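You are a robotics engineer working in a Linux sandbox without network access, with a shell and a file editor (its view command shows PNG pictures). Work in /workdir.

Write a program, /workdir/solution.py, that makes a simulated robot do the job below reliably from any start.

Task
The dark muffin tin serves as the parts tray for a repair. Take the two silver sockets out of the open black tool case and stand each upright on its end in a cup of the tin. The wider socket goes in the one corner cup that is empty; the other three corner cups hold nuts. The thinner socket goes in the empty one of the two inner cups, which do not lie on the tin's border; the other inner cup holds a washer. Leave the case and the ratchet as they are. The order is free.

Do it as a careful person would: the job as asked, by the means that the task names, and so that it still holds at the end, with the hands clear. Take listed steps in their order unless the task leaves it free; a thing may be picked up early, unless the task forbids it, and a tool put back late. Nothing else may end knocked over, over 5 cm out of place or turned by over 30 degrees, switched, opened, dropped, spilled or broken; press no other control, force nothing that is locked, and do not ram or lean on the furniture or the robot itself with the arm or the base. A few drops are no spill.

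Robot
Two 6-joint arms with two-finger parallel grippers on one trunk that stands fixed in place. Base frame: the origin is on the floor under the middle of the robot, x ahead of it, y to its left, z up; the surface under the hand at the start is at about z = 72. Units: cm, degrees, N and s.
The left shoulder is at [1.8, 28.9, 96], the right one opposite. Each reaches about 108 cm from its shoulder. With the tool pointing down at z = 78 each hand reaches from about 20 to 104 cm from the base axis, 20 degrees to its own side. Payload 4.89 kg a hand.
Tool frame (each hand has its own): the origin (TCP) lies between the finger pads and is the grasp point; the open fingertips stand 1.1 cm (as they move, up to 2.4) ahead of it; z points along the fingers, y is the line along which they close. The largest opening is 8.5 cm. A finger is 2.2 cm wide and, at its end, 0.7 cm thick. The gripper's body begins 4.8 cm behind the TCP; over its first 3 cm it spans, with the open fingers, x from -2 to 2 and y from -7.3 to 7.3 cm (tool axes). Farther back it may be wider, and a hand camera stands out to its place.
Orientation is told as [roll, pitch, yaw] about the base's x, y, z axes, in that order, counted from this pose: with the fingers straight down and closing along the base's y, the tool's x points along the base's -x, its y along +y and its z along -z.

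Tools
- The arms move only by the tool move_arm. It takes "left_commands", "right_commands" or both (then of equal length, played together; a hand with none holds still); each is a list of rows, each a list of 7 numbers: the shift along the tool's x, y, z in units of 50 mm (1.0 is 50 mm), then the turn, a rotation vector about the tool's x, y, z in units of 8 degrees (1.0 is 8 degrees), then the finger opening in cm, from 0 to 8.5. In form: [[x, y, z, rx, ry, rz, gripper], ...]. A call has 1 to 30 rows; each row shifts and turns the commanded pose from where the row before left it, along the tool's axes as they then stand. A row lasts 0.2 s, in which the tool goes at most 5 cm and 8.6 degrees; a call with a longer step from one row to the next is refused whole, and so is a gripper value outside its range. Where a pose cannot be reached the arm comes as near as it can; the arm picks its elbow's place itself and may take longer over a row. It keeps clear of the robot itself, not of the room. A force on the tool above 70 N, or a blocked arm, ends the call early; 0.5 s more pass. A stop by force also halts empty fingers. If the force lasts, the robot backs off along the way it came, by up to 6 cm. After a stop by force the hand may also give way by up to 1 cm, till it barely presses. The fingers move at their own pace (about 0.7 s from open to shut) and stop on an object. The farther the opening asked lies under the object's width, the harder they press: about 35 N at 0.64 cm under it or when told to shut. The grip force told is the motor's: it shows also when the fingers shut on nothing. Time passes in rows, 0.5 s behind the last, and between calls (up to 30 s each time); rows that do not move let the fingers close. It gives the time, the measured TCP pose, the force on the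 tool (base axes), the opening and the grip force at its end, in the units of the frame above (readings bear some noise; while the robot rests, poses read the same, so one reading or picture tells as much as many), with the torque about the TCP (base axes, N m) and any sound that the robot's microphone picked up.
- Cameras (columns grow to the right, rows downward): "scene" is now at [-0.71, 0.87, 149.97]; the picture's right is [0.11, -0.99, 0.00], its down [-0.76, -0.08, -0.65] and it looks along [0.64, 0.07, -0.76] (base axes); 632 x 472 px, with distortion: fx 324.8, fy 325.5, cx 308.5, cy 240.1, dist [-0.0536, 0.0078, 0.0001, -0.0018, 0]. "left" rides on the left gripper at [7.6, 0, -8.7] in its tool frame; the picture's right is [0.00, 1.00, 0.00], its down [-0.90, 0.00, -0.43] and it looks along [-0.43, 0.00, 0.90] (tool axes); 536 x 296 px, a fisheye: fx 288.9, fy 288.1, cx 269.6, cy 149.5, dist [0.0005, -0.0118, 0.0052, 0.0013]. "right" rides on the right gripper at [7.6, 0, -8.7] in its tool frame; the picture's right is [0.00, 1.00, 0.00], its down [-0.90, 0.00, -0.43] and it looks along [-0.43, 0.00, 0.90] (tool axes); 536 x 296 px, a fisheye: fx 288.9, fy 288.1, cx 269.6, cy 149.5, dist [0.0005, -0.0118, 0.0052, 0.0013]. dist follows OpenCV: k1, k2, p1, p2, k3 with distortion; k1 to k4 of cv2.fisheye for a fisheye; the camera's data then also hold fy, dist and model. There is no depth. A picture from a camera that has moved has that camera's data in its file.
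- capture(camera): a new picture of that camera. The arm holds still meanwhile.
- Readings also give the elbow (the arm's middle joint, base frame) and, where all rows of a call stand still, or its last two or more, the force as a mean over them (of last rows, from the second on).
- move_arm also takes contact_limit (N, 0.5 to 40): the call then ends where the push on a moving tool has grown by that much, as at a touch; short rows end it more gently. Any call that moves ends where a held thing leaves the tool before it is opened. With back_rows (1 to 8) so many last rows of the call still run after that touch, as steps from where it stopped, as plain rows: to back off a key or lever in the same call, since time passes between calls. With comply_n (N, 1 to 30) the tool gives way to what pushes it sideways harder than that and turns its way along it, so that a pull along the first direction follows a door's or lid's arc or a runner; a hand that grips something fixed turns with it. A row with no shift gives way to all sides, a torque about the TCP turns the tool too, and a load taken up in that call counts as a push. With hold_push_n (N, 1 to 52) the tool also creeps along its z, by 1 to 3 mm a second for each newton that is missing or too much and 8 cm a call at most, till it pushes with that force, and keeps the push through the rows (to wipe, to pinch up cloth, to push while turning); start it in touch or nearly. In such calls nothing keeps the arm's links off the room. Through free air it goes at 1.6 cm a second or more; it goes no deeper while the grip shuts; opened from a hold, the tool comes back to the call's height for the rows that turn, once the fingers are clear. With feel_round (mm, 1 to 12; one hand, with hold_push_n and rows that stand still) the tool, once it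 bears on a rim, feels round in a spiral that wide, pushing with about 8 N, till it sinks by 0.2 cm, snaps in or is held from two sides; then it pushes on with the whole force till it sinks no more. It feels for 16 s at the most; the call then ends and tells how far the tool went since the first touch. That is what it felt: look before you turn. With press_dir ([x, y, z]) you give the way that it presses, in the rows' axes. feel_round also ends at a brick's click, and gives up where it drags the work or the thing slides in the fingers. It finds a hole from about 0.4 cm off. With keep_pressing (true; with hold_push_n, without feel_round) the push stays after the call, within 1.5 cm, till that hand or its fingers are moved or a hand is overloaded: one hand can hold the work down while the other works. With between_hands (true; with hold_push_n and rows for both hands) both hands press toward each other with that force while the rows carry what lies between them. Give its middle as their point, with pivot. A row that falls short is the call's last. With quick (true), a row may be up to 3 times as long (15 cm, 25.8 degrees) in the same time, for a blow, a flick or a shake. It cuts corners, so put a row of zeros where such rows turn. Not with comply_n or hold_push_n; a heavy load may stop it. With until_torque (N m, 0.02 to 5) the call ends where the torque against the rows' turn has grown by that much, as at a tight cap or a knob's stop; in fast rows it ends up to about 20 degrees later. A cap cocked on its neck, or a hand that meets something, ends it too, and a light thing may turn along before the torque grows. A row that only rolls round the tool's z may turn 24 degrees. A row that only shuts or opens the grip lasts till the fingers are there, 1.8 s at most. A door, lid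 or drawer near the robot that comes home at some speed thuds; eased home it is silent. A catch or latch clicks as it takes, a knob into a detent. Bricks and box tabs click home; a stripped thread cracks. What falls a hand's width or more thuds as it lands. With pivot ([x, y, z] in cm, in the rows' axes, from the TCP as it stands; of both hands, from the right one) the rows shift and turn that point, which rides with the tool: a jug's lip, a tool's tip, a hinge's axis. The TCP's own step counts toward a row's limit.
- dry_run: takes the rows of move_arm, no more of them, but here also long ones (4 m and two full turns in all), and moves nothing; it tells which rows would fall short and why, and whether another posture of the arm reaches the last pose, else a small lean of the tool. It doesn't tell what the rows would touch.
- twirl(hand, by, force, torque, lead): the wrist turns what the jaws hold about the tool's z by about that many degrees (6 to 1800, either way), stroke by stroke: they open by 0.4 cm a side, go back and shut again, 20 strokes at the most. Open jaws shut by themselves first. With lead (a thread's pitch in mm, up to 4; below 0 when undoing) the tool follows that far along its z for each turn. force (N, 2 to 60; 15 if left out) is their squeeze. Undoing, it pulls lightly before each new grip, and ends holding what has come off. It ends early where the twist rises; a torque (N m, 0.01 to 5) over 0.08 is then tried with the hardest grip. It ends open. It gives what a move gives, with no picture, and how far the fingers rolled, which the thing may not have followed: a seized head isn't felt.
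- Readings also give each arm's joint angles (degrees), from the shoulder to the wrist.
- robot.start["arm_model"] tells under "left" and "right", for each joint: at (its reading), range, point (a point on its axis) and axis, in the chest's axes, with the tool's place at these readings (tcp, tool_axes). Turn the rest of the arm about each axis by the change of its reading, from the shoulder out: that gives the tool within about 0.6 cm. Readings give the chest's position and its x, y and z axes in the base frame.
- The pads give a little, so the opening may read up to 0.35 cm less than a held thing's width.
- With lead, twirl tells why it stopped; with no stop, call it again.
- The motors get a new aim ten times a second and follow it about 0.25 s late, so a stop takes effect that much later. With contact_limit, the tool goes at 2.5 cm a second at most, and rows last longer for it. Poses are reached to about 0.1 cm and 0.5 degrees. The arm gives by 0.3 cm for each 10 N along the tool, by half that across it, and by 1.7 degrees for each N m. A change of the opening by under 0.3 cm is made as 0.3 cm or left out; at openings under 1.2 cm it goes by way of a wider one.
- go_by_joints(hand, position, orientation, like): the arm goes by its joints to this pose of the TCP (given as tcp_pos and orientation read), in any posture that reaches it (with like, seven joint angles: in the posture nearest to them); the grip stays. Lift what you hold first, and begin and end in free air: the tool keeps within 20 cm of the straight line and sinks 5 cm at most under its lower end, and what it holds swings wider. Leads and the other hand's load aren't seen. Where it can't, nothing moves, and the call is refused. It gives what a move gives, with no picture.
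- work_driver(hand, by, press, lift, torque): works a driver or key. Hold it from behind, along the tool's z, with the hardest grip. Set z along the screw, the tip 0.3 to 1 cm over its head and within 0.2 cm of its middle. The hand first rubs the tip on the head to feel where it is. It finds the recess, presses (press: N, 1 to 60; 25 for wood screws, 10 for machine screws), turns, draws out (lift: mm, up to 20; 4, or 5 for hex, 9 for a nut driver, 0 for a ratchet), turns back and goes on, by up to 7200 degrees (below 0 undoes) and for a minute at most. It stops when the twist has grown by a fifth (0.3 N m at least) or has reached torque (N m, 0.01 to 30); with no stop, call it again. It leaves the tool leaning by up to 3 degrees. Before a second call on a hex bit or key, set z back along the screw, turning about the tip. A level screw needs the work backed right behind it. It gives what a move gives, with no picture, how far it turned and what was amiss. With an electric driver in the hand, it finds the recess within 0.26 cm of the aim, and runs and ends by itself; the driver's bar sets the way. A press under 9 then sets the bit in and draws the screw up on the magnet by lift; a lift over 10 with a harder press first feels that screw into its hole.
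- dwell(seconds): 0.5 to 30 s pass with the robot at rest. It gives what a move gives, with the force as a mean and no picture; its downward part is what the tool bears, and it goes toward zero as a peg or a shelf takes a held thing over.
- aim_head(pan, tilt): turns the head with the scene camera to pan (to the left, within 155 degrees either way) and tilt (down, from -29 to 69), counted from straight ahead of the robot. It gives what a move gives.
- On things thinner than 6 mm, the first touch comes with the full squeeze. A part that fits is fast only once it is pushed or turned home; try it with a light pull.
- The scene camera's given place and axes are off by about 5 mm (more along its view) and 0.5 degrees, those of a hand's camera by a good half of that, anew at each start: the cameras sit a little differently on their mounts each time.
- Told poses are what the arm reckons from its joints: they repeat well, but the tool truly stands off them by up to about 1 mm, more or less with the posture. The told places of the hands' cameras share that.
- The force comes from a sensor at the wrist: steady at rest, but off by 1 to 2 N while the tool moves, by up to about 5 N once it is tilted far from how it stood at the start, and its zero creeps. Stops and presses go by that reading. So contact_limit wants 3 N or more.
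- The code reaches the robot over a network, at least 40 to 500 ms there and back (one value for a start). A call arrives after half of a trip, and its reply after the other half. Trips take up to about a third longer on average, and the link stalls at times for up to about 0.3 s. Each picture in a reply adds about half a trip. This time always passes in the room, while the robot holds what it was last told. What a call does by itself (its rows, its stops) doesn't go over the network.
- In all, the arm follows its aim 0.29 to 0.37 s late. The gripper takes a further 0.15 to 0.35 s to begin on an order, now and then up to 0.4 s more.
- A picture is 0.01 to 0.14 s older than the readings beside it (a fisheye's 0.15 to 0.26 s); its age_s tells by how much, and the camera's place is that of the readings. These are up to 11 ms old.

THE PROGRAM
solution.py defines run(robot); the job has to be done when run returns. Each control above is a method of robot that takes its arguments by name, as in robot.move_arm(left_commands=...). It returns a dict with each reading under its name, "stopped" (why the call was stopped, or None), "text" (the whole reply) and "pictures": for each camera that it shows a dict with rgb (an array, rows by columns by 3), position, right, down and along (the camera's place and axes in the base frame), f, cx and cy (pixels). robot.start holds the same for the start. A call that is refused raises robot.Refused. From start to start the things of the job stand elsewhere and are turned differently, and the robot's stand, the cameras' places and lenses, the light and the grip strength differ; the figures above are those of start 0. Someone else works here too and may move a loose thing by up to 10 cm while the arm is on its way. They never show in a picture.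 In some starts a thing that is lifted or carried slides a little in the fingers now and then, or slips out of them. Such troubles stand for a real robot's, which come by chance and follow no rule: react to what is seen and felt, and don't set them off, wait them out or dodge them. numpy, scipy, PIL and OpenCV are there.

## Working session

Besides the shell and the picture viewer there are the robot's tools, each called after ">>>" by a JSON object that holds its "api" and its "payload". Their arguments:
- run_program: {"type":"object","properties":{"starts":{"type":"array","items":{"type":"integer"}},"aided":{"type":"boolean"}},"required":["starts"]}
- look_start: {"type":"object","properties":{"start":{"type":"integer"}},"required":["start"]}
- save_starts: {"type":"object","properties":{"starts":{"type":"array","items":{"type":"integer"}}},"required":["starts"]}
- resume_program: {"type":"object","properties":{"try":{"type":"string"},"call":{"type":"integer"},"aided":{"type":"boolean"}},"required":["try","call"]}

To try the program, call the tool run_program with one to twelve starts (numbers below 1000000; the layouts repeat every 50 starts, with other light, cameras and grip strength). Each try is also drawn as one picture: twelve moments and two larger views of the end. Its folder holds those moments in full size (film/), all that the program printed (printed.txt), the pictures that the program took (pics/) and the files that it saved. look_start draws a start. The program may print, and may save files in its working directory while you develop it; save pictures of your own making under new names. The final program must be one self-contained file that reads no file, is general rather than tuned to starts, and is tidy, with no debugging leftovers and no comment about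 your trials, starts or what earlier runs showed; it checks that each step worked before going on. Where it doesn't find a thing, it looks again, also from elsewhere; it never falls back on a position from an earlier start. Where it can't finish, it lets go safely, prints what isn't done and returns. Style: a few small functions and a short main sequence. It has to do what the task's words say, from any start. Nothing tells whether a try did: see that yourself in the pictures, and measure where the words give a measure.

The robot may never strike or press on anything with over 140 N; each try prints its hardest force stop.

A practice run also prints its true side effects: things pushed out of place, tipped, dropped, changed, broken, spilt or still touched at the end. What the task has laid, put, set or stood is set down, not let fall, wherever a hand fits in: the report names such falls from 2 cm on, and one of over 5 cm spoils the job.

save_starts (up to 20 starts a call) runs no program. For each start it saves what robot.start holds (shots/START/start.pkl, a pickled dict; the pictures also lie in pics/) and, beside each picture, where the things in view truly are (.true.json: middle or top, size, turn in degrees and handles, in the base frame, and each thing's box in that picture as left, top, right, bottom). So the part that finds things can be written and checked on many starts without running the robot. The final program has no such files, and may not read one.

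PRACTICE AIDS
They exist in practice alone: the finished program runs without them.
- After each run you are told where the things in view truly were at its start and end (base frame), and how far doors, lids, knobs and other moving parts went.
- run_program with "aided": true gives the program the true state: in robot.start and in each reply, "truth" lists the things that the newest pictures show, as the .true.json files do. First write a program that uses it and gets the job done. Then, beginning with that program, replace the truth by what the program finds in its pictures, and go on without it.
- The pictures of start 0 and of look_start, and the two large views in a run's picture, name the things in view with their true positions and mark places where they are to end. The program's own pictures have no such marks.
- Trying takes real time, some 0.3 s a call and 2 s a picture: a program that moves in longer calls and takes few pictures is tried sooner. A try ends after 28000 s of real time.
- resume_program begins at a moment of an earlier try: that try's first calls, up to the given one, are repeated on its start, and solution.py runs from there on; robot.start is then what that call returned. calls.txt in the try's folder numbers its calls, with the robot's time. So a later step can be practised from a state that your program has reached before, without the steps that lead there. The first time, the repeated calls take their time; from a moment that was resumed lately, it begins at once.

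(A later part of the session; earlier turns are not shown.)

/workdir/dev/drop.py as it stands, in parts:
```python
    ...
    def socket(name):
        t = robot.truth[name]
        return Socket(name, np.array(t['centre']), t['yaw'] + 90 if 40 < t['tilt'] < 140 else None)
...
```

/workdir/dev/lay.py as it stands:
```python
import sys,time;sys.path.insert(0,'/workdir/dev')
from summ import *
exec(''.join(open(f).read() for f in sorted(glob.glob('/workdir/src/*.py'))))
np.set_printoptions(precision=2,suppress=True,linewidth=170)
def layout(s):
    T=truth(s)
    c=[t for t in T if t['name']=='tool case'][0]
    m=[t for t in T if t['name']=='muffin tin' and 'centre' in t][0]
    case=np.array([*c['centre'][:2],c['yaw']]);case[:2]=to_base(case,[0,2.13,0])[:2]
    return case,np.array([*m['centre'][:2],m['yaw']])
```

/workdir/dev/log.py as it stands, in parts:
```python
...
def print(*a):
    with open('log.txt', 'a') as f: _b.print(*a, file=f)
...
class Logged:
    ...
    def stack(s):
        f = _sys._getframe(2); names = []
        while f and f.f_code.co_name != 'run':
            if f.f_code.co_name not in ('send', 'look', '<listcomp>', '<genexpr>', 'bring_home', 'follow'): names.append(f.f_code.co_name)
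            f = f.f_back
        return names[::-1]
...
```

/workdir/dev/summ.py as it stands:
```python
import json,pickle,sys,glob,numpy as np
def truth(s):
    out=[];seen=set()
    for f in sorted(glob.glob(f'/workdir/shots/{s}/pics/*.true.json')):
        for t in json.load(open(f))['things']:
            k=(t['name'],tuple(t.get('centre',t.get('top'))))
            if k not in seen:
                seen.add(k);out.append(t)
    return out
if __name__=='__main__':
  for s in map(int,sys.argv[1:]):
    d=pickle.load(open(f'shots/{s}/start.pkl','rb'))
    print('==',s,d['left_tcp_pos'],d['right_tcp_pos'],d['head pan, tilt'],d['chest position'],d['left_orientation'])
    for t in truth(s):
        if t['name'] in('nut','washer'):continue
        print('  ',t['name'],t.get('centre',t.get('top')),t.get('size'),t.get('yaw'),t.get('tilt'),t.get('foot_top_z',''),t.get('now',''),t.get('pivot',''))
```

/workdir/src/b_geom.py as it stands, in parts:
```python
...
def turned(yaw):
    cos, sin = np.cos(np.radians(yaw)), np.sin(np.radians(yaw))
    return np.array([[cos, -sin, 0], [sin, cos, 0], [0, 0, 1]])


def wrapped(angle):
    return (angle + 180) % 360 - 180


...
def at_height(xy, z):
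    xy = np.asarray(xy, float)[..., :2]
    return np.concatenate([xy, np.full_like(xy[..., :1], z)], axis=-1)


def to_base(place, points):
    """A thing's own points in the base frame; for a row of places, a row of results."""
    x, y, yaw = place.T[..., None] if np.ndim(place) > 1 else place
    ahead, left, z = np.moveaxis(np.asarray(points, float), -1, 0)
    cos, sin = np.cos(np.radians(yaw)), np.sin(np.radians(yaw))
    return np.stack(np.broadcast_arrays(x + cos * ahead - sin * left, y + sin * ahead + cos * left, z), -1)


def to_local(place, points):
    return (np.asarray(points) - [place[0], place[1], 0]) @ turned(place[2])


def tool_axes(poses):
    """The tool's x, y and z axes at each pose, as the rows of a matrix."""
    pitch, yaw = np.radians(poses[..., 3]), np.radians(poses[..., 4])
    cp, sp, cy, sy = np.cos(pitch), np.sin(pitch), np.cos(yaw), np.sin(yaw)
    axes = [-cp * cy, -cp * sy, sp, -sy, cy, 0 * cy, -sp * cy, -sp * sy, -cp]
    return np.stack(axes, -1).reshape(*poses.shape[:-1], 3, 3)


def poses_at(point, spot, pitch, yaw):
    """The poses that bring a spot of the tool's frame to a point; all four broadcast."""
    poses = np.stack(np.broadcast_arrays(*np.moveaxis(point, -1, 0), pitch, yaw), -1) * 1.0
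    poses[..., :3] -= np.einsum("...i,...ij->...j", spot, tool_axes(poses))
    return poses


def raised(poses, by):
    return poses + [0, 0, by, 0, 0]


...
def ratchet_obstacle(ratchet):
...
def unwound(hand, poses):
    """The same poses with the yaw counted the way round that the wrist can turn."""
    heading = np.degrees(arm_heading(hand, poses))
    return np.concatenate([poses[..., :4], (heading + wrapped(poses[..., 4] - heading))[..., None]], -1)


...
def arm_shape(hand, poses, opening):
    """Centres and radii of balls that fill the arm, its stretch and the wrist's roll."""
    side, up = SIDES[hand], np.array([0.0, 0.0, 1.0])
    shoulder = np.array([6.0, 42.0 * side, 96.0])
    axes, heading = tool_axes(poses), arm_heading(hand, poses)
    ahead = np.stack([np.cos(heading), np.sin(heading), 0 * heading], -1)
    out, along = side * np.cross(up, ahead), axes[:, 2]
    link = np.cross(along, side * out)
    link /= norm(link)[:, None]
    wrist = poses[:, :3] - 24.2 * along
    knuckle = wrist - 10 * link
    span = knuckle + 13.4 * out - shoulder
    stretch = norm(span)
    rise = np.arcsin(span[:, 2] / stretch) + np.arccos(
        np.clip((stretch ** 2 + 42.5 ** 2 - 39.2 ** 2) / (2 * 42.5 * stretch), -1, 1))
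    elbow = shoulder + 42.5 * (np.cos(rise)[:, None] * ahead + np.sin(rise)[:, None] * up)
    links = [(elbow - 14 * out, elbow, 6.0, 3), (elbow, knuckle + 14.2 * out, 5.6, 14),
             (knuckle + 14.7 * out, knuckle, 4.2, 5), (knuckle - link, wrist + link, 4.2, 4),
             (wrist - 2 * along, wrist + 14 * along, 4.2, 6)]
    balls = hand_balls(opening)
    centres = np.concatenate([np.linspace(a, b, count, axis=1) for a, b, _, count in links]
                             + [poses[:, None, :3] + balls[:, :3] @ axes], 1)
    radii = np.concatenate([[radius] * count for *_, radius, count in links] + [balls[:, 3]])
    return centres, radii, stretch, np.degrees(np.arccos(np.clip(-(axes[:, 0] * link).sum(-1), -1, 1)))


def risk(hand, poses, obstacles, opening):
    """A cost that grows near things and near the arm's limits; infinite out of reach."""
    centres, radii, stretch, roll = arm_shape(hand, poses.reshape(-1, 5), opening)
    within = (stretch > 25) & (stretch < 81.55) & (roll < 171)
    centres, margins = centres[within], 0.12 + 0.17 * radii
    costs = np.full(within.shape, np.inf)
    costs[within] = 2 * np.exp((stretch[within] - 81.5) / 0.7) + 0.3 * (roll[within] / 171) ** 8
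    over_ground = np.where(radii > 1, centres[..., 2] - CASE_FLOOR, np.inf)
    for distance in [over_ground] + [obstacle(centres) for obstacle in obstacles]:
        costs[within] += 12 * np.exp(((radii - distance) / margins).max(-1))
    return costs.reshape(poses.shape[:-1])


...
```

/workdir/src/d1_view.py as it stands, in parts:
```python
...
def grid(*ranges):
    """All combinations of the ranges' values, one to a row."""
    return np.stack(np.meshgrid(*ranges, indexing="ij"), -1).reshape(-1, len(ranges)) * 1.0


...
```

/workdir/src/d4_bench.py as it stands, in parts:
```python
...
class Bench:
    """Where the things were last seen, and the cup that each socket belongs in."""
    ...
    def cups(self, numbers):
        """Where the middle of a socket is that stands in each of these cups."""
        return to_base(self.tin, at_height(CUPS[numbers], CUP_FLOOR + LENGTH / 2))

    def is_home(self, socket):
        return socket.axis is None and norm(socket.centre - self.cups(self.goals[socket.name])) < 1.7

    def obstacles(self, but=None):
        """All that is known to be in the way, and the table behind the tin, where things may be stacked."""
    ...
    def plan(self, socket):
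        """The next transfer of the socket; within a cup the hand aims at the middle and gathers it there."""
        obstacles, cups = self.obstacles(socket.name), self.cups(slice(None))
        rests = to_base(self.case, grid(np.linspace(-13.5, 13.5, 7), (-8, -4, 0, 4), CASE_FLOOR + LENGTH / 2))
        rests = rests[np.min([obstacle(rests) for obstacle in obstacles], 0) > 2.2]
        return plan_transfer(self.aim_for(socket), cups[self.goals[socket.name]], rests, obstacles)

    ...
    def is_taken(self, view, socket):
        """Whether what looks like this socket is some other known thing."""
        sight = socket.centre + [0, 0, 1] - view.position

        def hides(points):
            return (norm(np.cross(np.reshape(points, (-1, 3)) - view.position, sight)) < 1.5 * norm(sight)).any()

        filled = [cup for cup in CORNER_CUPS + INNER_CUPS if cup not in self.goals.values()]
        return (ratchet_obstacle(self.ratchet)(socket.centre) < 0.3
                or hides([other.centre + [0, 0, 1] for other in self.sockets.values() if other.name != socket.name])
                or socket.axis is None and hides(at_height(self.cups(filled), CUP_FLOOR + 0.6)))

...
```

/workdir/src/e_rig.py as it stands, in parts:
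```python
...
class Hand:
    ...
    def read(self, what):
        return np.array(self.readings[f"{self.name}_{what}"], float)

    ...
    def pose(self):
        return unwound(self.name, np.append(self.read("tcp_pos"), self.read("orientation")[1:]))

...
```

```bash
cd /workdir && cp src/c_plan.py dev/c_plan_old2.py && sed -i 's/(knuckle - link, wrist + link, 4.2, 4)/(knuckle - 2.3 * link, wrist + link, 4.2, 5)/; s/(wrist - 2 \* along/(wrist - 2.3 * along/; s/(roll < 171)/(roll < 169)/; s/roll\[within\] \/ 171/roll[within] \/ 169/' src/b_geom.py && cat > src/c_plan.py <<'E'


# ---------------------------------------------------------------- choosing a grasp

UPRIGHT, LYING, INVERTED = "upright", "lying", "inverted"
YAWS = np.arange(-180.0, 180, 5)
REGRASP = 6

# A lying socket's yaw is the way that its open end points.
Socket = namedtuple("Socket", "name centre posture yaw", defaults=[0])
# Row by row: the pitch to take a socket and to set it down, its middle in the tool's frame,
# the tool's yaw less the socket's, and a cost.  All rows pinch the same width.
Grasps = namedtuple("Grasps", "pick put spot twist cost width")
Transfer = namedtuple("Transfer", "cost hand width spot pick put")


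def downward(pitch):
    """The way down in the tool's frame."""
    return np.stack([-np.sin(np.radians(pitch)), 0 * pitch, np.cos(np.radians(pitch))], -1)


def above_tips(pitch, height):
    """The spot plumb with the TCP that lies so high over the fingers' lowest edge."""
    return (np.abs(downward(pitch)) @ [1.1, 0, 2.35] - height)[:, None] * downward(pitch)


def standing_grasps(radius):
    """Holds on a standing socket: in the pads' middle or, for reach and in tight spots, at their edge."""
    pitch, x, z = np.vstack([grid(range(-30, 61, 5), 0, 0.85 + 0.6 * radius), grid((-10, 5, 20), (-0.6, 0.6), 2),
                             grid((45, 50, 55), 0.5, 1.9), grid((48, 51), 0.7, 2.05)]).T
    spot = np.stack([x, 0 * x, z], -1) + 0.6 * downward(pitch)
    return Grasps(pitch, pitch, spot, 0 * x, ((pitch - 12) / 28) ** 2 + 14 * x ** 2, 2 * radius)


def lying_grasps(width, twists):
    """Holds that only carry a lying socket to where there is room to right it."""
    pitch, aside, twist = grid(range(-20, 51, 10), (-0.8, 0, 0.8), twists).T
    level = downward(pitch - 90)
    spot = (2 * level[:, 2] + aside)[:, None] * level + above_tips(pitch, 0.55)
    return Grasps(pitch, pitch, spot, twist, (pitch / 25) ** 2 + 3 * np.abs(aside + pitch / 80), width)


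def righting_grasps(radius):
    """Holds across a lying socket from which a quarter turn brings its open end up."""
    pick = np.concatenate([np.arange(-45.0, -20, 5), np.arange(45.0, 70, 5)])
    put = pick - 90 * np.sign(pick)
    spot = above_tips(pick, radius - 0.2) + above_tips(put, LENGTH / 2 - 0.2)
    return Grasps(pick, put, spot, 180 * (pick < 0), 0 * pick, 2 * radius)


def approaches(hand, grasps, pitches, points, yaws, slack, obstacles):
    """By grasp, point and yaw of the socket, the risk of coming straight down there, and the pose."""
    poses = poses_at(np.reshape(points, (-1, 1, 3)), grasps.spot[:, None, None],
                     pitches[:, None, None], yaws + grasps.twist[:, None, None])
    costs = risk(hand, poses, obstacles, grasps.width + slack)
    hopeful = costs < BLOCKED
    costs[hopeful] += risk(hand, raised(poses[hopeful], HOVER), obstacles, grasps.width + slack) / 2
    return np.where(hopeful, costs, np.inf), unwound(hand, poses)


def endings(grasps, targets, onward, obstacles):
    """For each hand, by grasp, the costs and poses of all ways to leave the socket at one of the targets."""
    for hand in SIDES:
        costs, poses = approaches(hand, grasps, grasps.put, targets, YAWS, TIGHT_SLACK, obstacles)
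        costs += onward + grasps.cost[:, None, None]
        yield hand, costs.reshape(len(costs), -1), poses.reshape(len(costs), -1, 5)


def cost_from(points, grasps, targets, onward, obstacles):
    """By point and yaw, the cost of taking a socket up again there and going on by way of the targets."""
    return REGRASP + np.min([approaches(hand, grasps, grasps.pick, points, YAWS, SLACK, obstacles)[0]
                             + costs.min(1)[:, None, None]
                             for hand, costs, _ in endings(grasps, targets, onward, obstacles)], (0, 1))


def transfers(socket, grasps, targets, onward, obstacles):
    """Each hand's cheapest transfers of the socket to one of the targets, with roomy and with tight fingers."""
    yaws = socket.yaw if socket.posture == LYING else YAWS
    for hand, put_costs, puts in endings(grasps, targets, onward, obstacles):
        for slack, extra in ((SLACK, 0), (TIGHT_SLACK, 3)):
            costs, picks = approaches(hand, grasps, grasps.pick, socket.centre, yaws, slack, obstacles)
            costs = costs + put_costs[:, :, None] + np.abs(picks[..., 4] - puts[:, :, None, 4]) / 300 + extra
            grasp, put, pick = np.unravel_index(costs.argmin(), costs.shape)
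            yield Transfer(costs.min(), hand, grasps.width, grasps.spot[grasp], picks[grasp, 0, pick], puts[grasp, put])


def plan_transfer(socket, cup, rests, obstacles):
    """The best next transfer: into the cup, or else to a rest in the case from where a better grasp can go on."""
    radius = RADIUS[socket.name]
    standing, righting = standing_grasps(radius), righting_grasps(radius)
    stands, beds = np.vstack([cup, at_height(rests, CASE_FLOOR + LENGTH / 2)]), at_height(rests, CASE_FLOOR + radius)
    from_stands = np.append(0, cost_from(stands[1:], standing, cup, 0, obstacles).min(1))[:, None]
    if socket.posture == UPRIGHT:
        ways = [(standing, stands, from_stands)]
    else:
        from_beds = cost_from(beds, righting, stands, from_stands, obstacles)
        ways = [(righting._replace(pick=righting.put, put=righting.pick), beds, from_beds)]
        if socket.posture == LYING:
            ways = [(righting, stands, from_stands), (lying_grasps(2 * radius, (0, 180)), beds, from_beds),
                    (lying_grasps(LENGTH, (-90, 90)), beds, from_beds)]
    return min((transfer for way in ways for transfer in transfers(socket, *way, obstacles)), key=first)
E
cat > dev/plantest.py <<'E'
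exec(open('dev/lay.py').read())
def bench(s):
    b=Bench();b.case,b.tin=layout(s);b.ratchet=np.array([*to_base(b.case,[0,-4,0])[:2],b.case[2]]);b.goals={'wide':0,'thin':4};return b
def gaps(b,p):
    c,r,st,ro=arm_shape(p.hand,np.array([p.pick,p.put,raised(p.pick,HOVER),raised(p.put,HOVER)]),p.width+TIGHT_SLACK)
    g=np.min([o(c) for o in b.obstacles()],0)-r;return g[:,r>2].min(),g[0,r<=2].min(),g[1,r<=2].min()
def chain(b,S):
    line='';worst=0
    for k in range(5):
        t0=time.time();p=b.plan(S)
        if p.cost==np.inf:return line+' INF',99,k
        line+=f' | {p.hand[0]} c{p.cost:.0f} p{p.pick[3]:.0f}>{p.put[3]:.0f} y{p.pick[4]:.0f}>{p.put[4]:.0f} g%.1f,%.1f,%.1f'%gaps(b,p)
        worst=max(worst,p.cost);c=p.put[:3]+p.spot@tool_axes(p.put)
        turn=p.pick[3]!=p.put[3]
        S=Socket(S.name,c,LYING,p.put[4]+180*(p.put[3]<0)) if S.posture==INVERTED else Socket(S.name,c,LYING,S.yaw+p.put[4]-p.pick[4]) if S.posture==LYING and not turn else Socket(S.name,c,UPRIGHT)
        if b.is_home(S):break
    return line,worst,k+1
if __name__=='__main__':
  for s in map(int,sys.argv[2:]):
    b=bench(s);rng=np.random.default_rng(s)
    for name,sk in(('wide',(13.1,6)),('thin',(-5.9,6))):
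        S=Socket(name,to_base(b.case,[*sk,74.1]),UPRIGHT if sys.argv[1]=='s' else INVERTED)
        if sys.argv[1]=='l':
            r=RADIUS[name];a=rng.uniform(-180,180);ext=np.abs(turned(a)[:2,:2])@[1.3,r]
            while 1:
                q=np.clip(np.array(sk)+rng.normal(size=2)*4,ext-[16.7,11.2]+rng.exponential(.8,2),[16.7,11.2]-ext-rng.exponential(.8,2))
                S=Socket(name,to_base(b.case,[*q,72.8+r]),LYING,a+b.case[2])
                if ratchet_obstacle(b.ratchet)(S.centre)>ext[1]:break
        if sys.argv[1]=='c':S=Socket(name,at_height(b.cups(rng.choice([0,1,3,4,5])),72.4+RADIUS[name]),LYING,rng.uniform(-180,180))
        line,worst,n=chain(b,S)
        if sys.argv[1]!='s' or worst>14:print(s,name,to_local(b.case,S.centre)[:2].round(1),'%.0f'%wrapped(S.yaw-b.case[2]),line,flush=True)
        else:print(f'({s}{name[0]}{n})',end=' ')
E
sed -i 's/return socket.axis is None and norm/return socket.posture == UPRIGHT and norm/; s/or socket.axis is None and hides/or socket.posture != LYING and hides/' src/d4_bench.py
export OMP_NUM_THREADS=1; time (python dev/plantest.py s $(seq 0 19) > /tmp/p1 & python dev/plantest.py s $(seq 20 39) > /tmp/p2; wait); cat /tmp/p1 /tmp/p2
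```

```text
Traceback (most recent call last):
Traceback (most recent call last):
  File "/workdir/dev/plantest.py", line 30, in <module>
    line,worst,n=chain(b,S)
                 ~~~~~^^^^^
  File "/workdir/dev/plantest.py", line 30, in <module>
    line,worst,n=chain(b,S)
                 ~~~~~^^^^^
  File "/workdir/dev/plantest.py", line 10, in chain
    t0=time.time();p=b.plan(S)
                     ~~~~~~^^^
  File "/workdir/dev/plantest.py", line 10, in chain
    t0=time.time();p=b.plan(S)
                     ~~~~~~^^^
  File "<string>", line 648, in plan
  File "<string>", line 648, in plan
  File "<string>", line 357, in plan_transfer
  File "<string>", line 357, in plan_transfer
  File "<string>", line 338, in cost_from
  File "<string>", line 338, in cost_from
  File "<string>", line 329, in endings
  File "<string>", line 329, in endings
NameError: name 'TIGHT_SLACK' is not defined
NameError: name 'TIGHT_SLACK' is not defined

real	0m1.069s
user	0m1.321s
sys	0m0.211s
```

```bash
cd /workdir && sed -i 's/^REGRASP = 6/SLACK, TIGHT_SLACK = 1.4, 0.35\nREGRASP = 6/' src/c_plan.py
export OMP_NUM_THREADS=1 OPENBLAS_NUM_THREADS=1; time (python dev/plantest.py s $(seq 0 19) > /tmp/p1 & python dev/plantest.py s $(seq 20 39) > /tmp/p2; wait); cat /tmp/p1 /tmp/p2
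```

```text
(0w1) (0t1) (1w1) (1t1) 2 wide [13.1  6. ] -3  | r c15 p45>45 y-140>-65 g1.8,1.5,1.7 | r c5 p5>5 y-25>-25 g3.3,2.3,0.2
(2t1) (3w1) (3t1) (4w2) (4t1) 5 wide [13.1  6. ] -94  | l c18 p35>35 y-25>65 g2.2,1.1,1.9 | r c7 p20>20 y-40>-40 g2.2,2.8,0.2
(5t1) 6 wide [13.1  6. ] 20  | l c15 p40>40 y-140>-135 g2.4,1.2,1.8 | r c5 p15>15 y-80>-80 g2.5,3.6,0.2
(6t1) (7w1) (7t1) (8w1) (8t1) 9 wide [13.1  6. ] -84  | r c15 p45>45 y-70>-80 g1.8,1.7,1.6 | r c5 p15>15 y-30>-30 g2.3,3.6,0.2
(9t1) (10w2) (10t1) 11 wide [13.1  6. ] -21  | r c18 p50>50 y-135>-95 g1.5,1.8,1.1 | r c5 p5>5 y-10>-10 g3.0,2.5,0.2
(11t1) (12w1) (12t1) (13w1) (13t1) (14w1) (14t1) 15 wide [13.1  6. ] -94  | l c16 p25>25 y-25>-180 g0.6,1.1,0.1
(15t1) 16 wide [13.1  6. ] -85  | l c18 p30>30 y55>50 g1.7,0.5,2.1 | r c6 p20>20 y-45>-45 g3.0,3.3,0.2
(16t1) (17w1) (17t1) (18w1) (18t1) 19 wide [13.1  6. ] -24  | r c14 p45>45 y-130>-90 g1.9,1.7,1.5 | r c5 p10>10 y-10>-10 g3.3,3.0,0.2
(19t1) (20w1) (20t1) (21w1) (21t2) (22w1) (22t1) (23w2) (23t1) (24w1) (24t2) (25w2) (25t1) 26 wide [13.1  6. ] -172  | l c24 p20>20 y30>20 g2.4,1.4,1.2 | r c17 p-20>-20 y25>25 g1.3,0.4,0.2
26 thin [-5.9  6. ] -172  | l c17 p25>25 y50>20 g2.4,3.3,1.3 | r c10 p-20>-20 y25>25 g1.2,0.7,0.5
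(27w1) (27t1) 28 wide [13.1  6. ] 12  | l c56 p55>55 y-150>-175 g-0.7,1.5,0.9 | r c5 p20>20 y-100>-100 g3.0,4.2,0.2
(28t1) (29w1) (29t2) (30w2) (30t1) (31w1) (31t1) 32 wide [13.1  6. ] 179  | l c18 p20>20 y40>90 g2.2,1.4,1.1 | r c11 p20>20 y110>-5 g1.2,0.6,0.2
32 thin [-5.9  6. ] 179  | l c15 p20>20 y40>30 g2.3,2.1,1.3 | r c9 p-20>-20 y35>35 g2.1,0.6,0.5
(33w1) (33t1) (34w1) (34t1) (35w1) (35t1) (36w1) (36t1) (37w2) (37t1) (38w1) (38t2) (39w1) (39t1) 
real	5m13.800s
user	7m58.266s
sys	1m20.254s
```

```bash
cd /workdir && export OMP_NUM_THREADS=1 OPENBLAS_NUM_THREADS=1; time (timeout 560 python dev/plantest.py l $(seq 0 13) > /tmp/p1 & timeout 560 python dev/plantest.py l $(seq 20 33) > /tmp/p2; wait); cat /tmp/p1 /tmp/p2 | sed -E 's/ y-?[0-9]+>-?[0-9]+//g' | cut -c1-150
```

```text
0 wide [12.6  8.6] 49  | l c27 p-20>-20 g3.6,1.1,1.1 | l c15 p-40>50 g1.7,1.4,1.2 | l c7 p-15>-15 g2.6,2.6,0.2
0 thin [-8.7  0.9] 83  | l c16 p0>0 g2.8,2.1,1.4 | l c10 p-40>50 g2.2,2.0,1.4 | r c2 p-5>-5 g3.0,1.4,0.5
1 wide [15.2  7.3] 4  INF
1 thin [-4.4  7.2] -33  | l c9 p50>-40 g2.4,1.9,1.9 | r c2 p20>20 g2.8,2.5,0.5
2 wide [11.   4.3] -86  | r c27 p40>40 g4.5,1.2,1.9 | r c15 p50>-40 g0.9,1.2,1.7 | r c5 p5>5 g3.3,2.3,0.2
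2 thin [-4.8  3.8] -160  | r c17 p0>0 g4.7,4.2,3.2 | r c10 p-40>50 g1.2,1.7,1.6 | r c1 p15>15 g3.1,1.4,0.5
3 wide [2.9 7.7] -149  | l c15 p50>-40 g2.9,1.1,1.8 | l c5 p10>10 g3.3,3.0,0.2
3 thin [-9.4  8.6] -122  | l c11 p50>-40 g1.7,0.9,1.6 | r c1 p15>15 g3.1,2.6,0.5
4 wide [12.4  9.1] 160  | l c26 p40>40 g2.3,0.6,2.1 | r c14 p50>-40 g1.7,1.4,1.6 | r c5 p20>20 g3.0,3.2,0.2
4 thin [-12.3   7. ] -117  | r c25 p-30>60 g0.3,0.1,0.5 | r c2 p20>20 g2.8,3.6,0.5
5 wide [7.8 5. ] 110  | l c40 p20>20 g1.0,3.8,1.3 | l c25 p20>20 g2.1,1.2,3.1 | l c17 p-35>55 g1.2,1.7,0.7 | r c6 p20>20 g2.8,2.9,0.2
5 thin [-2.9  9.1] -164  | l c39 p30>30 g0.5,1.4,2.2 | r c16 p60>-30 g0.9,0.5,1.7 | r c2 p20>20 g2.7,3.0,0.5
6 wide [14.  -4.2] 14  | l c25 p-10>-10 g1.7,1.1,0.5 | r c14 p50>-40 g1.6,1.3,2.0 | r c5 p15>15 g2.5,3.6,0.2
6 thin [0.1 7.2] 65  | r c26 p-20>-20 g1.7,2.4,0.6 | l c15 p45>-45 g0.7,0.2,1.6 | r c2 p15>15 g2.5,3.6,0.5
7 wide [12.2  4.9] 45  | l c19 p0>0 g3.8,1.5,5.1 | l c12 p-40>50 g2.4,1.7,1.4 | l c5 p5>5 g3.6,2.3,0.2
7 thin [-7.9  3.5] 116  | l c15 p0>0 g4.7,2.3,3.2 | l c9 p50>-40 g1.8,1.8,2.1 | r c2 p15>15 g2.4,3.4,0.5
8 wide [7.8 0.6] -62  | l c22 p-20>-20 g2.7,1.4,3.3 | l c14 p-35>55 g1.4,1.9,1.1 | l c5 p20>20 g3.0,3.1,0.2
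8 thin [-2.1  9.1] -46  | l c28 p30>30 g1.3,0.5,1.4 | l c11 p-35>55 g1.4,1.8,1.1 | r c3 p25>25 g2.5,2.3,0.4
9 wide [13.8 -0.6] 133  | l c32 p20>20 g1.3,1.3,2.7 | r c14 p50>-40 g1.7,1.2,1.6 | r c5 p15>15 g2.4,3.8,0.2
20 wide [15.2  9.6] -79  INF
20 thin [-9.9  9.7] 175  | l c18 p-20>-20 g2.9,1.0,3.2 | l c8 p50>-40 g3.0,1.6,1.9 | l c1 p10>10 g3.3,2.9,0.5
21 wide [12.2 -1.1] 101  | l c19 p0>0 g3.2,1.4,5.1 | l c13 p-40>50 g2.4,1.7,1.1 | l c6 p10>10 g2.3,1.4,0.2
21 thin [-6.8  9.3] -140  | l c28 p30>30 g1.0,0.4,2.3 | l c11 p-40>50 g2.5,1.8,1.3 | r c3 p15>15 g2.3,1.3,0.5
22 wide [8.3 0.8] -48  | l c20 p10>10 g4.0,0.9,1.2 | l c12 p50>-40 g2.4,1.7,1.7 | r c5 p10>10 g3.6,1.4,0.2
22 thin [-4.   9.5] 20  | l c19 p-20>-20 g2.9,0.8,2.8 | l c8 p-40>50 g2.7,2.0,1.7 | r c1 p10>10 g3.4,2.7,0.5
23 wide [10.7  5.8] 70  | l c67 p30>30 g-0.7,1.2,0.4 | r c21 p0>0 g2.5,1.5,1.4 | r c14 p-40>50 g1.6,1.7,1.1 | r c5 p10>10 g3.1,3.2,0.2
23 thin [-2.6  9.3] -102  | r c10 p50>-40 g1.8,0.7,2.2 | r c1 p10>10 g3.3,2.9,0.5
24 wide [14.4  1.3] -61  | l c23 p-10>-10 g3.7,1.1,3.1 | l c14 p-40>50 g2.2,1.7,1.3 | r c7 p-20>-20 g2.2,1.3,0.2
24 thin [-11.    9.7] -149  | l c29 p-20>-20 g2.7,0.2,3.2 | l c12 p50>-40 g2.5,1.6,1.9 | r c5 p-20>-20 g2.0,1.2,0.5
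25 wide [13.1  3.9] -122  | r c25 p45>-45 g0.7,1.2,1.7 | r c5 p20>20 g3.0,3.0,0.2
25 thin [3.  8.4] 103  INF
26 wide [1.  7.9] -3  | l c32 p-10>-10 g3.0,2.1,4.5 | l c25 p-40>50 g2.4,1.7,1.3 | r c17 p-20>-20 g1.3,0.4,0.2
26 thin [-0.4  9.4] -119  | l c26 p50>-40 g2.5,0.2,1.9 | r c10 p-20>-20 g1.2,0.7,0.5
27 wide [14.7  9.6] 71  | l c74 p50>50 g2.1,-0.3,0.6 | l c16 p-35>55 g2.9,1.3,0.9 | l c7 p20>20 g2.3,1.3,0.2
27 thin [-7.6  0.9] -108  | l c20 p0>0 g3.4,1.7,1.4 | l c13 p-40>50 g2.2,2.0,1.3 | r c6 p25>25 g1.7,0.9,0.4
28 wide [13.6  5.1] 127  | l c73 p50>50 g-1.1,1.8,1.5 | r c14 p-40>50 g1.4,1.7,1.1 | r c5 p10>10 g3.6,1.4,0.2
28 thin [-4.3  4.2] 162  | r c17 p-10>-10 g4.4,4.0,3.3 | r c10 p-40>50 g1.2,1.7,1.6 | r c2 p10>10 g3.4,1.4,0.5
real	9m20.022s
user	15m10.649s
sys	2m57.363s
```

```bash
cd /workdir && ls -la . src dev runs | head -120 && wc -l src/*.py
```

```text
.:
total 36
drwxr-xr-x  8 agent agent 4096 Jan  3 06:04 .
drwxr-xr-x 22 root  root  4096 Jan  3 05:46 ..
drwxr-xr-x  2 agent agent 4096 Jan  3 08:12 dev
drwxr-xr-x  2 agent agent 4096 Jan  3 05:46 pics
drwxr-xr-x 41 agent agent 4096 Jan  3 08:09 runs
drwxr-xr-x 42 agent agent 4096 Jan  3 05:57 shots
-rw-r--r--  1 agent agent  160 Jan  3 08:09 solution.py
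drwxr-xr-x  2 agent agent 4096 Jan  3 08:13 src
drwxr-xr-x  3 agent agent 4096 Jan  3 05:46 start0

dev:
total 12016
drwxr-xr-x 2 agent agent    4096 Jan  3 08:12 .
drwxr-xr-x 8 agent agent    4096 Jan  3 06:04 ..
-rw-r--r-- 1 agent agent     908 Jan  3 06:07 a_head_old.py
-rw-r--r-- 1 agent agent    3854 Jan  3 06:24 aided.py
-rw-r--r-- 1 agent agent    4668 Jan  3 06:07 b_geom_old.py
-rw-r--r-- 1 agent agent    2190 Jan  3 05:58 base.py
-rw-r--r-- 1 agent agent     902 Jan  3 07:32 brief.py
-rw-r--r-- 1 agent agent    3019 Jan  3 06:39 c_plan_old.py
-rw-r--r-- 1 agent agent    5915 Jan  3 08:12 c_plan_old2.py
-rw-r--r-- 1 agent agent    1567 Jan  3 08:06 data.py
-rw-r--r-- 1 agent agent    1603 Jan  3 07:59 deep.py
-rw-r--r-- 1 agent agent    4931 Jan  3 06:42 drop.py
-rw-r--r-- 1 agent agent    1319 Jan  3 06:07 feas.py
-rw-r--r-- 1 agent agent     639 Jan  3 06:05 feas2.py
-rw-r--r-- 1 agent agent     910 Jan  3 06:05 feas3.py
-rw-r--r-- 1 agent agent     419 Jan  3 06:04 kin0.py
-rw-r--r-- 1 agent agent     496 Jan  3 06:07 lay.py
-rw-r--r-- 1 agent agent    2892 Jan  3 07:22 log.py
-rw-r--r-- 1 agent agent 3359624 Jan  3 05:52 m0.png
-rw-r--r-- 1 agent agent 3504200 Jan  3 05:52 m10.png
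-rw-r--r-- 1 agent agent 4674271 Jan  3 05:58 m20.png
-rw-r--r-- 1 agent agent     732 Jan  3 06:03 mont.py
-rw-r--r-- 1 agent agent    2080 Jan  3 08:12 plantest.py
-rw-r--r-- 1 agent agent    1581 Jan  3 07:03 probe.py
-rw-r--r-- 1 agent agent    1375 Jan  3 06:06 rect.py
-rw-r--r-- 1 agent agent     802 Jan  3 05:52 summ.py
-rw-r--r-- 1 agent agent     877 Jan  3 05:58 summ2.py
-rw-r--r-- 1 agent agent     463 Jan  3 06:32 t1.py
-rw-r--r-- 1 agent agent     935 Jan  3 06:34 t2.py
-rw-r--r-- 1 agent agent     858 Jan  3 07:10 t3.py
-rw-r--r-- 1 agent agent    2276 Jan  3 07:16 t4.py
-rw-r--r-- 1 agent agent     857 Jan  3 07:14 t5.py
-rw-r--r-- 1 agent agent    1015 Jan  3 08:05 t6.py
-rw-r--r-- 1 agent agent    1229 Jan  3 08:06 t7.py
-rw-r--r-- 1 agent agent  618138 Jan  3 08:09 v.png

runs:
total 172
drwxr-xr-x 41 agent agent  4096 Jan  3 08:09 .
drwxr-xr-x  8 agent agent  4096 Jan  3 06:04 ..
drwxr-xr-x  4 agent agent  4096 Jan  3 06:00 003_start3
drwxr-xr-x  4 agent agent  4096 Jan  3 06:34 004_start15
drwxr-xr-x  4 agent agent  4096 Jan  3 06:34 004_start2
drwxr-xr-x  4 agent agent  4096 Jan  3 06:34 004_start32
drwxr-xr-x  4 agent agent  4096 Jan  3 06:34 005_start0
drwxr-xr-x  4 agent agent  4096 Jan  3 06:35 005_start11
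drwxr-xr-x  4 agent agent  4096 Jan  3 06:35 005_start17
drwxr-xr-x  4 agent agent  4096 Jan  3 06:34 005_start24
drwxr-xr-x  4 agent agent  4096 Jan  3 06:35 005_start28
drwxr-xr-x  4 agent agent  4096 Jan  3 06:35 005_start4
drwxr-xr-x  4 agent agent  4096 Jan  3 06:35 006_start0
drwxr-xr-x  4 agent agent  4096 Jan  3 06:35 006_start14
drwxr-xr-x  4 agent agent  4096 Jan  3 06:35 006_start23
drwxr-xr-x  4 agent agent  4096 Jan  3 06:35 006_start27
drwxr-xr-x  4 agent agent  4096 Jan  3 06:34 006_start28
drwxr-xr-x  4 agent agent  4096 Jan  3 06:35 006_start9
drwxr-xr-x  4 agent agent  4096 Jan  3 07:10 007_start2
drwxr-xr-x  4 agent agent  4096 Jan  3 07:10 007_start22
drwxr-xr-x  4 agent agent  4096 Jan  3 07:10 007_start31
drwxr-xr-x  4 agent agent  4096 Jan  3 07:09 008_start36
drwxr-xr-x  4 agent agent  4096 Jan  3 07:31 009_start1
drwxr-xr-x  4 agent agent  4096 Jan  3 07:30 009_start24
drwxr-xr-x  4 agent agent  4096 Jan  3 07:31 009_start35
drwxr-xr-x  4 agent agent  4096 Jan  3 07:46 010_start0
drwxr-xr-x  4 agent agent  4096 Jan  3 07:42 010_start10
drwxr-xr-x  4 agent agent  4096 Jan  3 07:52 010_start12
drwxr-xr-x  4 agent agent  4096 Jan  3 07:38 010_start14
drwxr-xr-x  4 agent agent  4096 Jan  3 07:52 010_start22
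drwxr-xr-x  4 agent agent 12288 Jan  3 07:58 010_start28
drwxr-xr-x  4 agent agent  4096 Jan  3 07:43 010_start3
drwxr-xr-x  4 agent agent  4096 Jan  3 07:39 010_start5
drwxr-xr-x  4 agent agent  4096 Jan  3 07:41 010_start6
drwxr-xr-x  4 agent agent  4096 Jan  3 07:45 010_start7
drwxr-xr-x  4 agent agent  4096 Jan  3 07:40 010_start8
drwxr-xr-x  4 agent agent  4096 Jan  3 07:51 010_start9
drwxr-xr-x  4 agent agent  4096 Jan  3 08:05 011_start22
drwxr-xr-x  4 agent agent  4096 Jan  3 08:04 011_start3
drwxr-xr-x  4 agent agent  4096 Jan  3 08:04 011_start7
drwxr-xr-x  4 agent agent  4096 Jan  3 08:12 012_start28

src:
total 68
drwxr-xr-x 2 agent agent  4096 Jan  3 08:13 .
drwxr-xr-x 8 agent agent  4096 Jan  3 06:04 ..
-rw-r--r-- 1 agent agent  1399 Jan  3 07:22 a_head.py
-rw-r--r-- 1 agent agent 10748 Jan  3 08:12 b_geom.py
-rw-r--r-- 1 agent agent  5635 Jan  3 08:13 c_plan.py
-rw-r--r-- 1 agent agent  4120 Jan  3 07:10 d1_view.py
-rw-r--r-- 1 agent agent  4398 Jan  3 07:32 d2_find.py
-rw-r--r-- 1 agent agent  3304 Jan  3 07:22 d3_sock.py
-rw-r--r-- 1 agent agent  3331 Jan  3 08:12 d4_bench.py
-rw-r--r-- 1 agent agent  3902 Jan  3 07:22 e_rig.py
-rw-r--r-- 1 agent agent  8191 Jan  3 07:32 f_job.py
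   35 src/a_head.py
  230 src/b_geom.py
  102 src/c_plan.py
   87 src/d1_view.py
   98 src/d2_find.py
   64 src/d3_sock.py
   61 src/d4_bench.py
   86 src/e_rig.py
  167 src/f_job.py
  930 total
```

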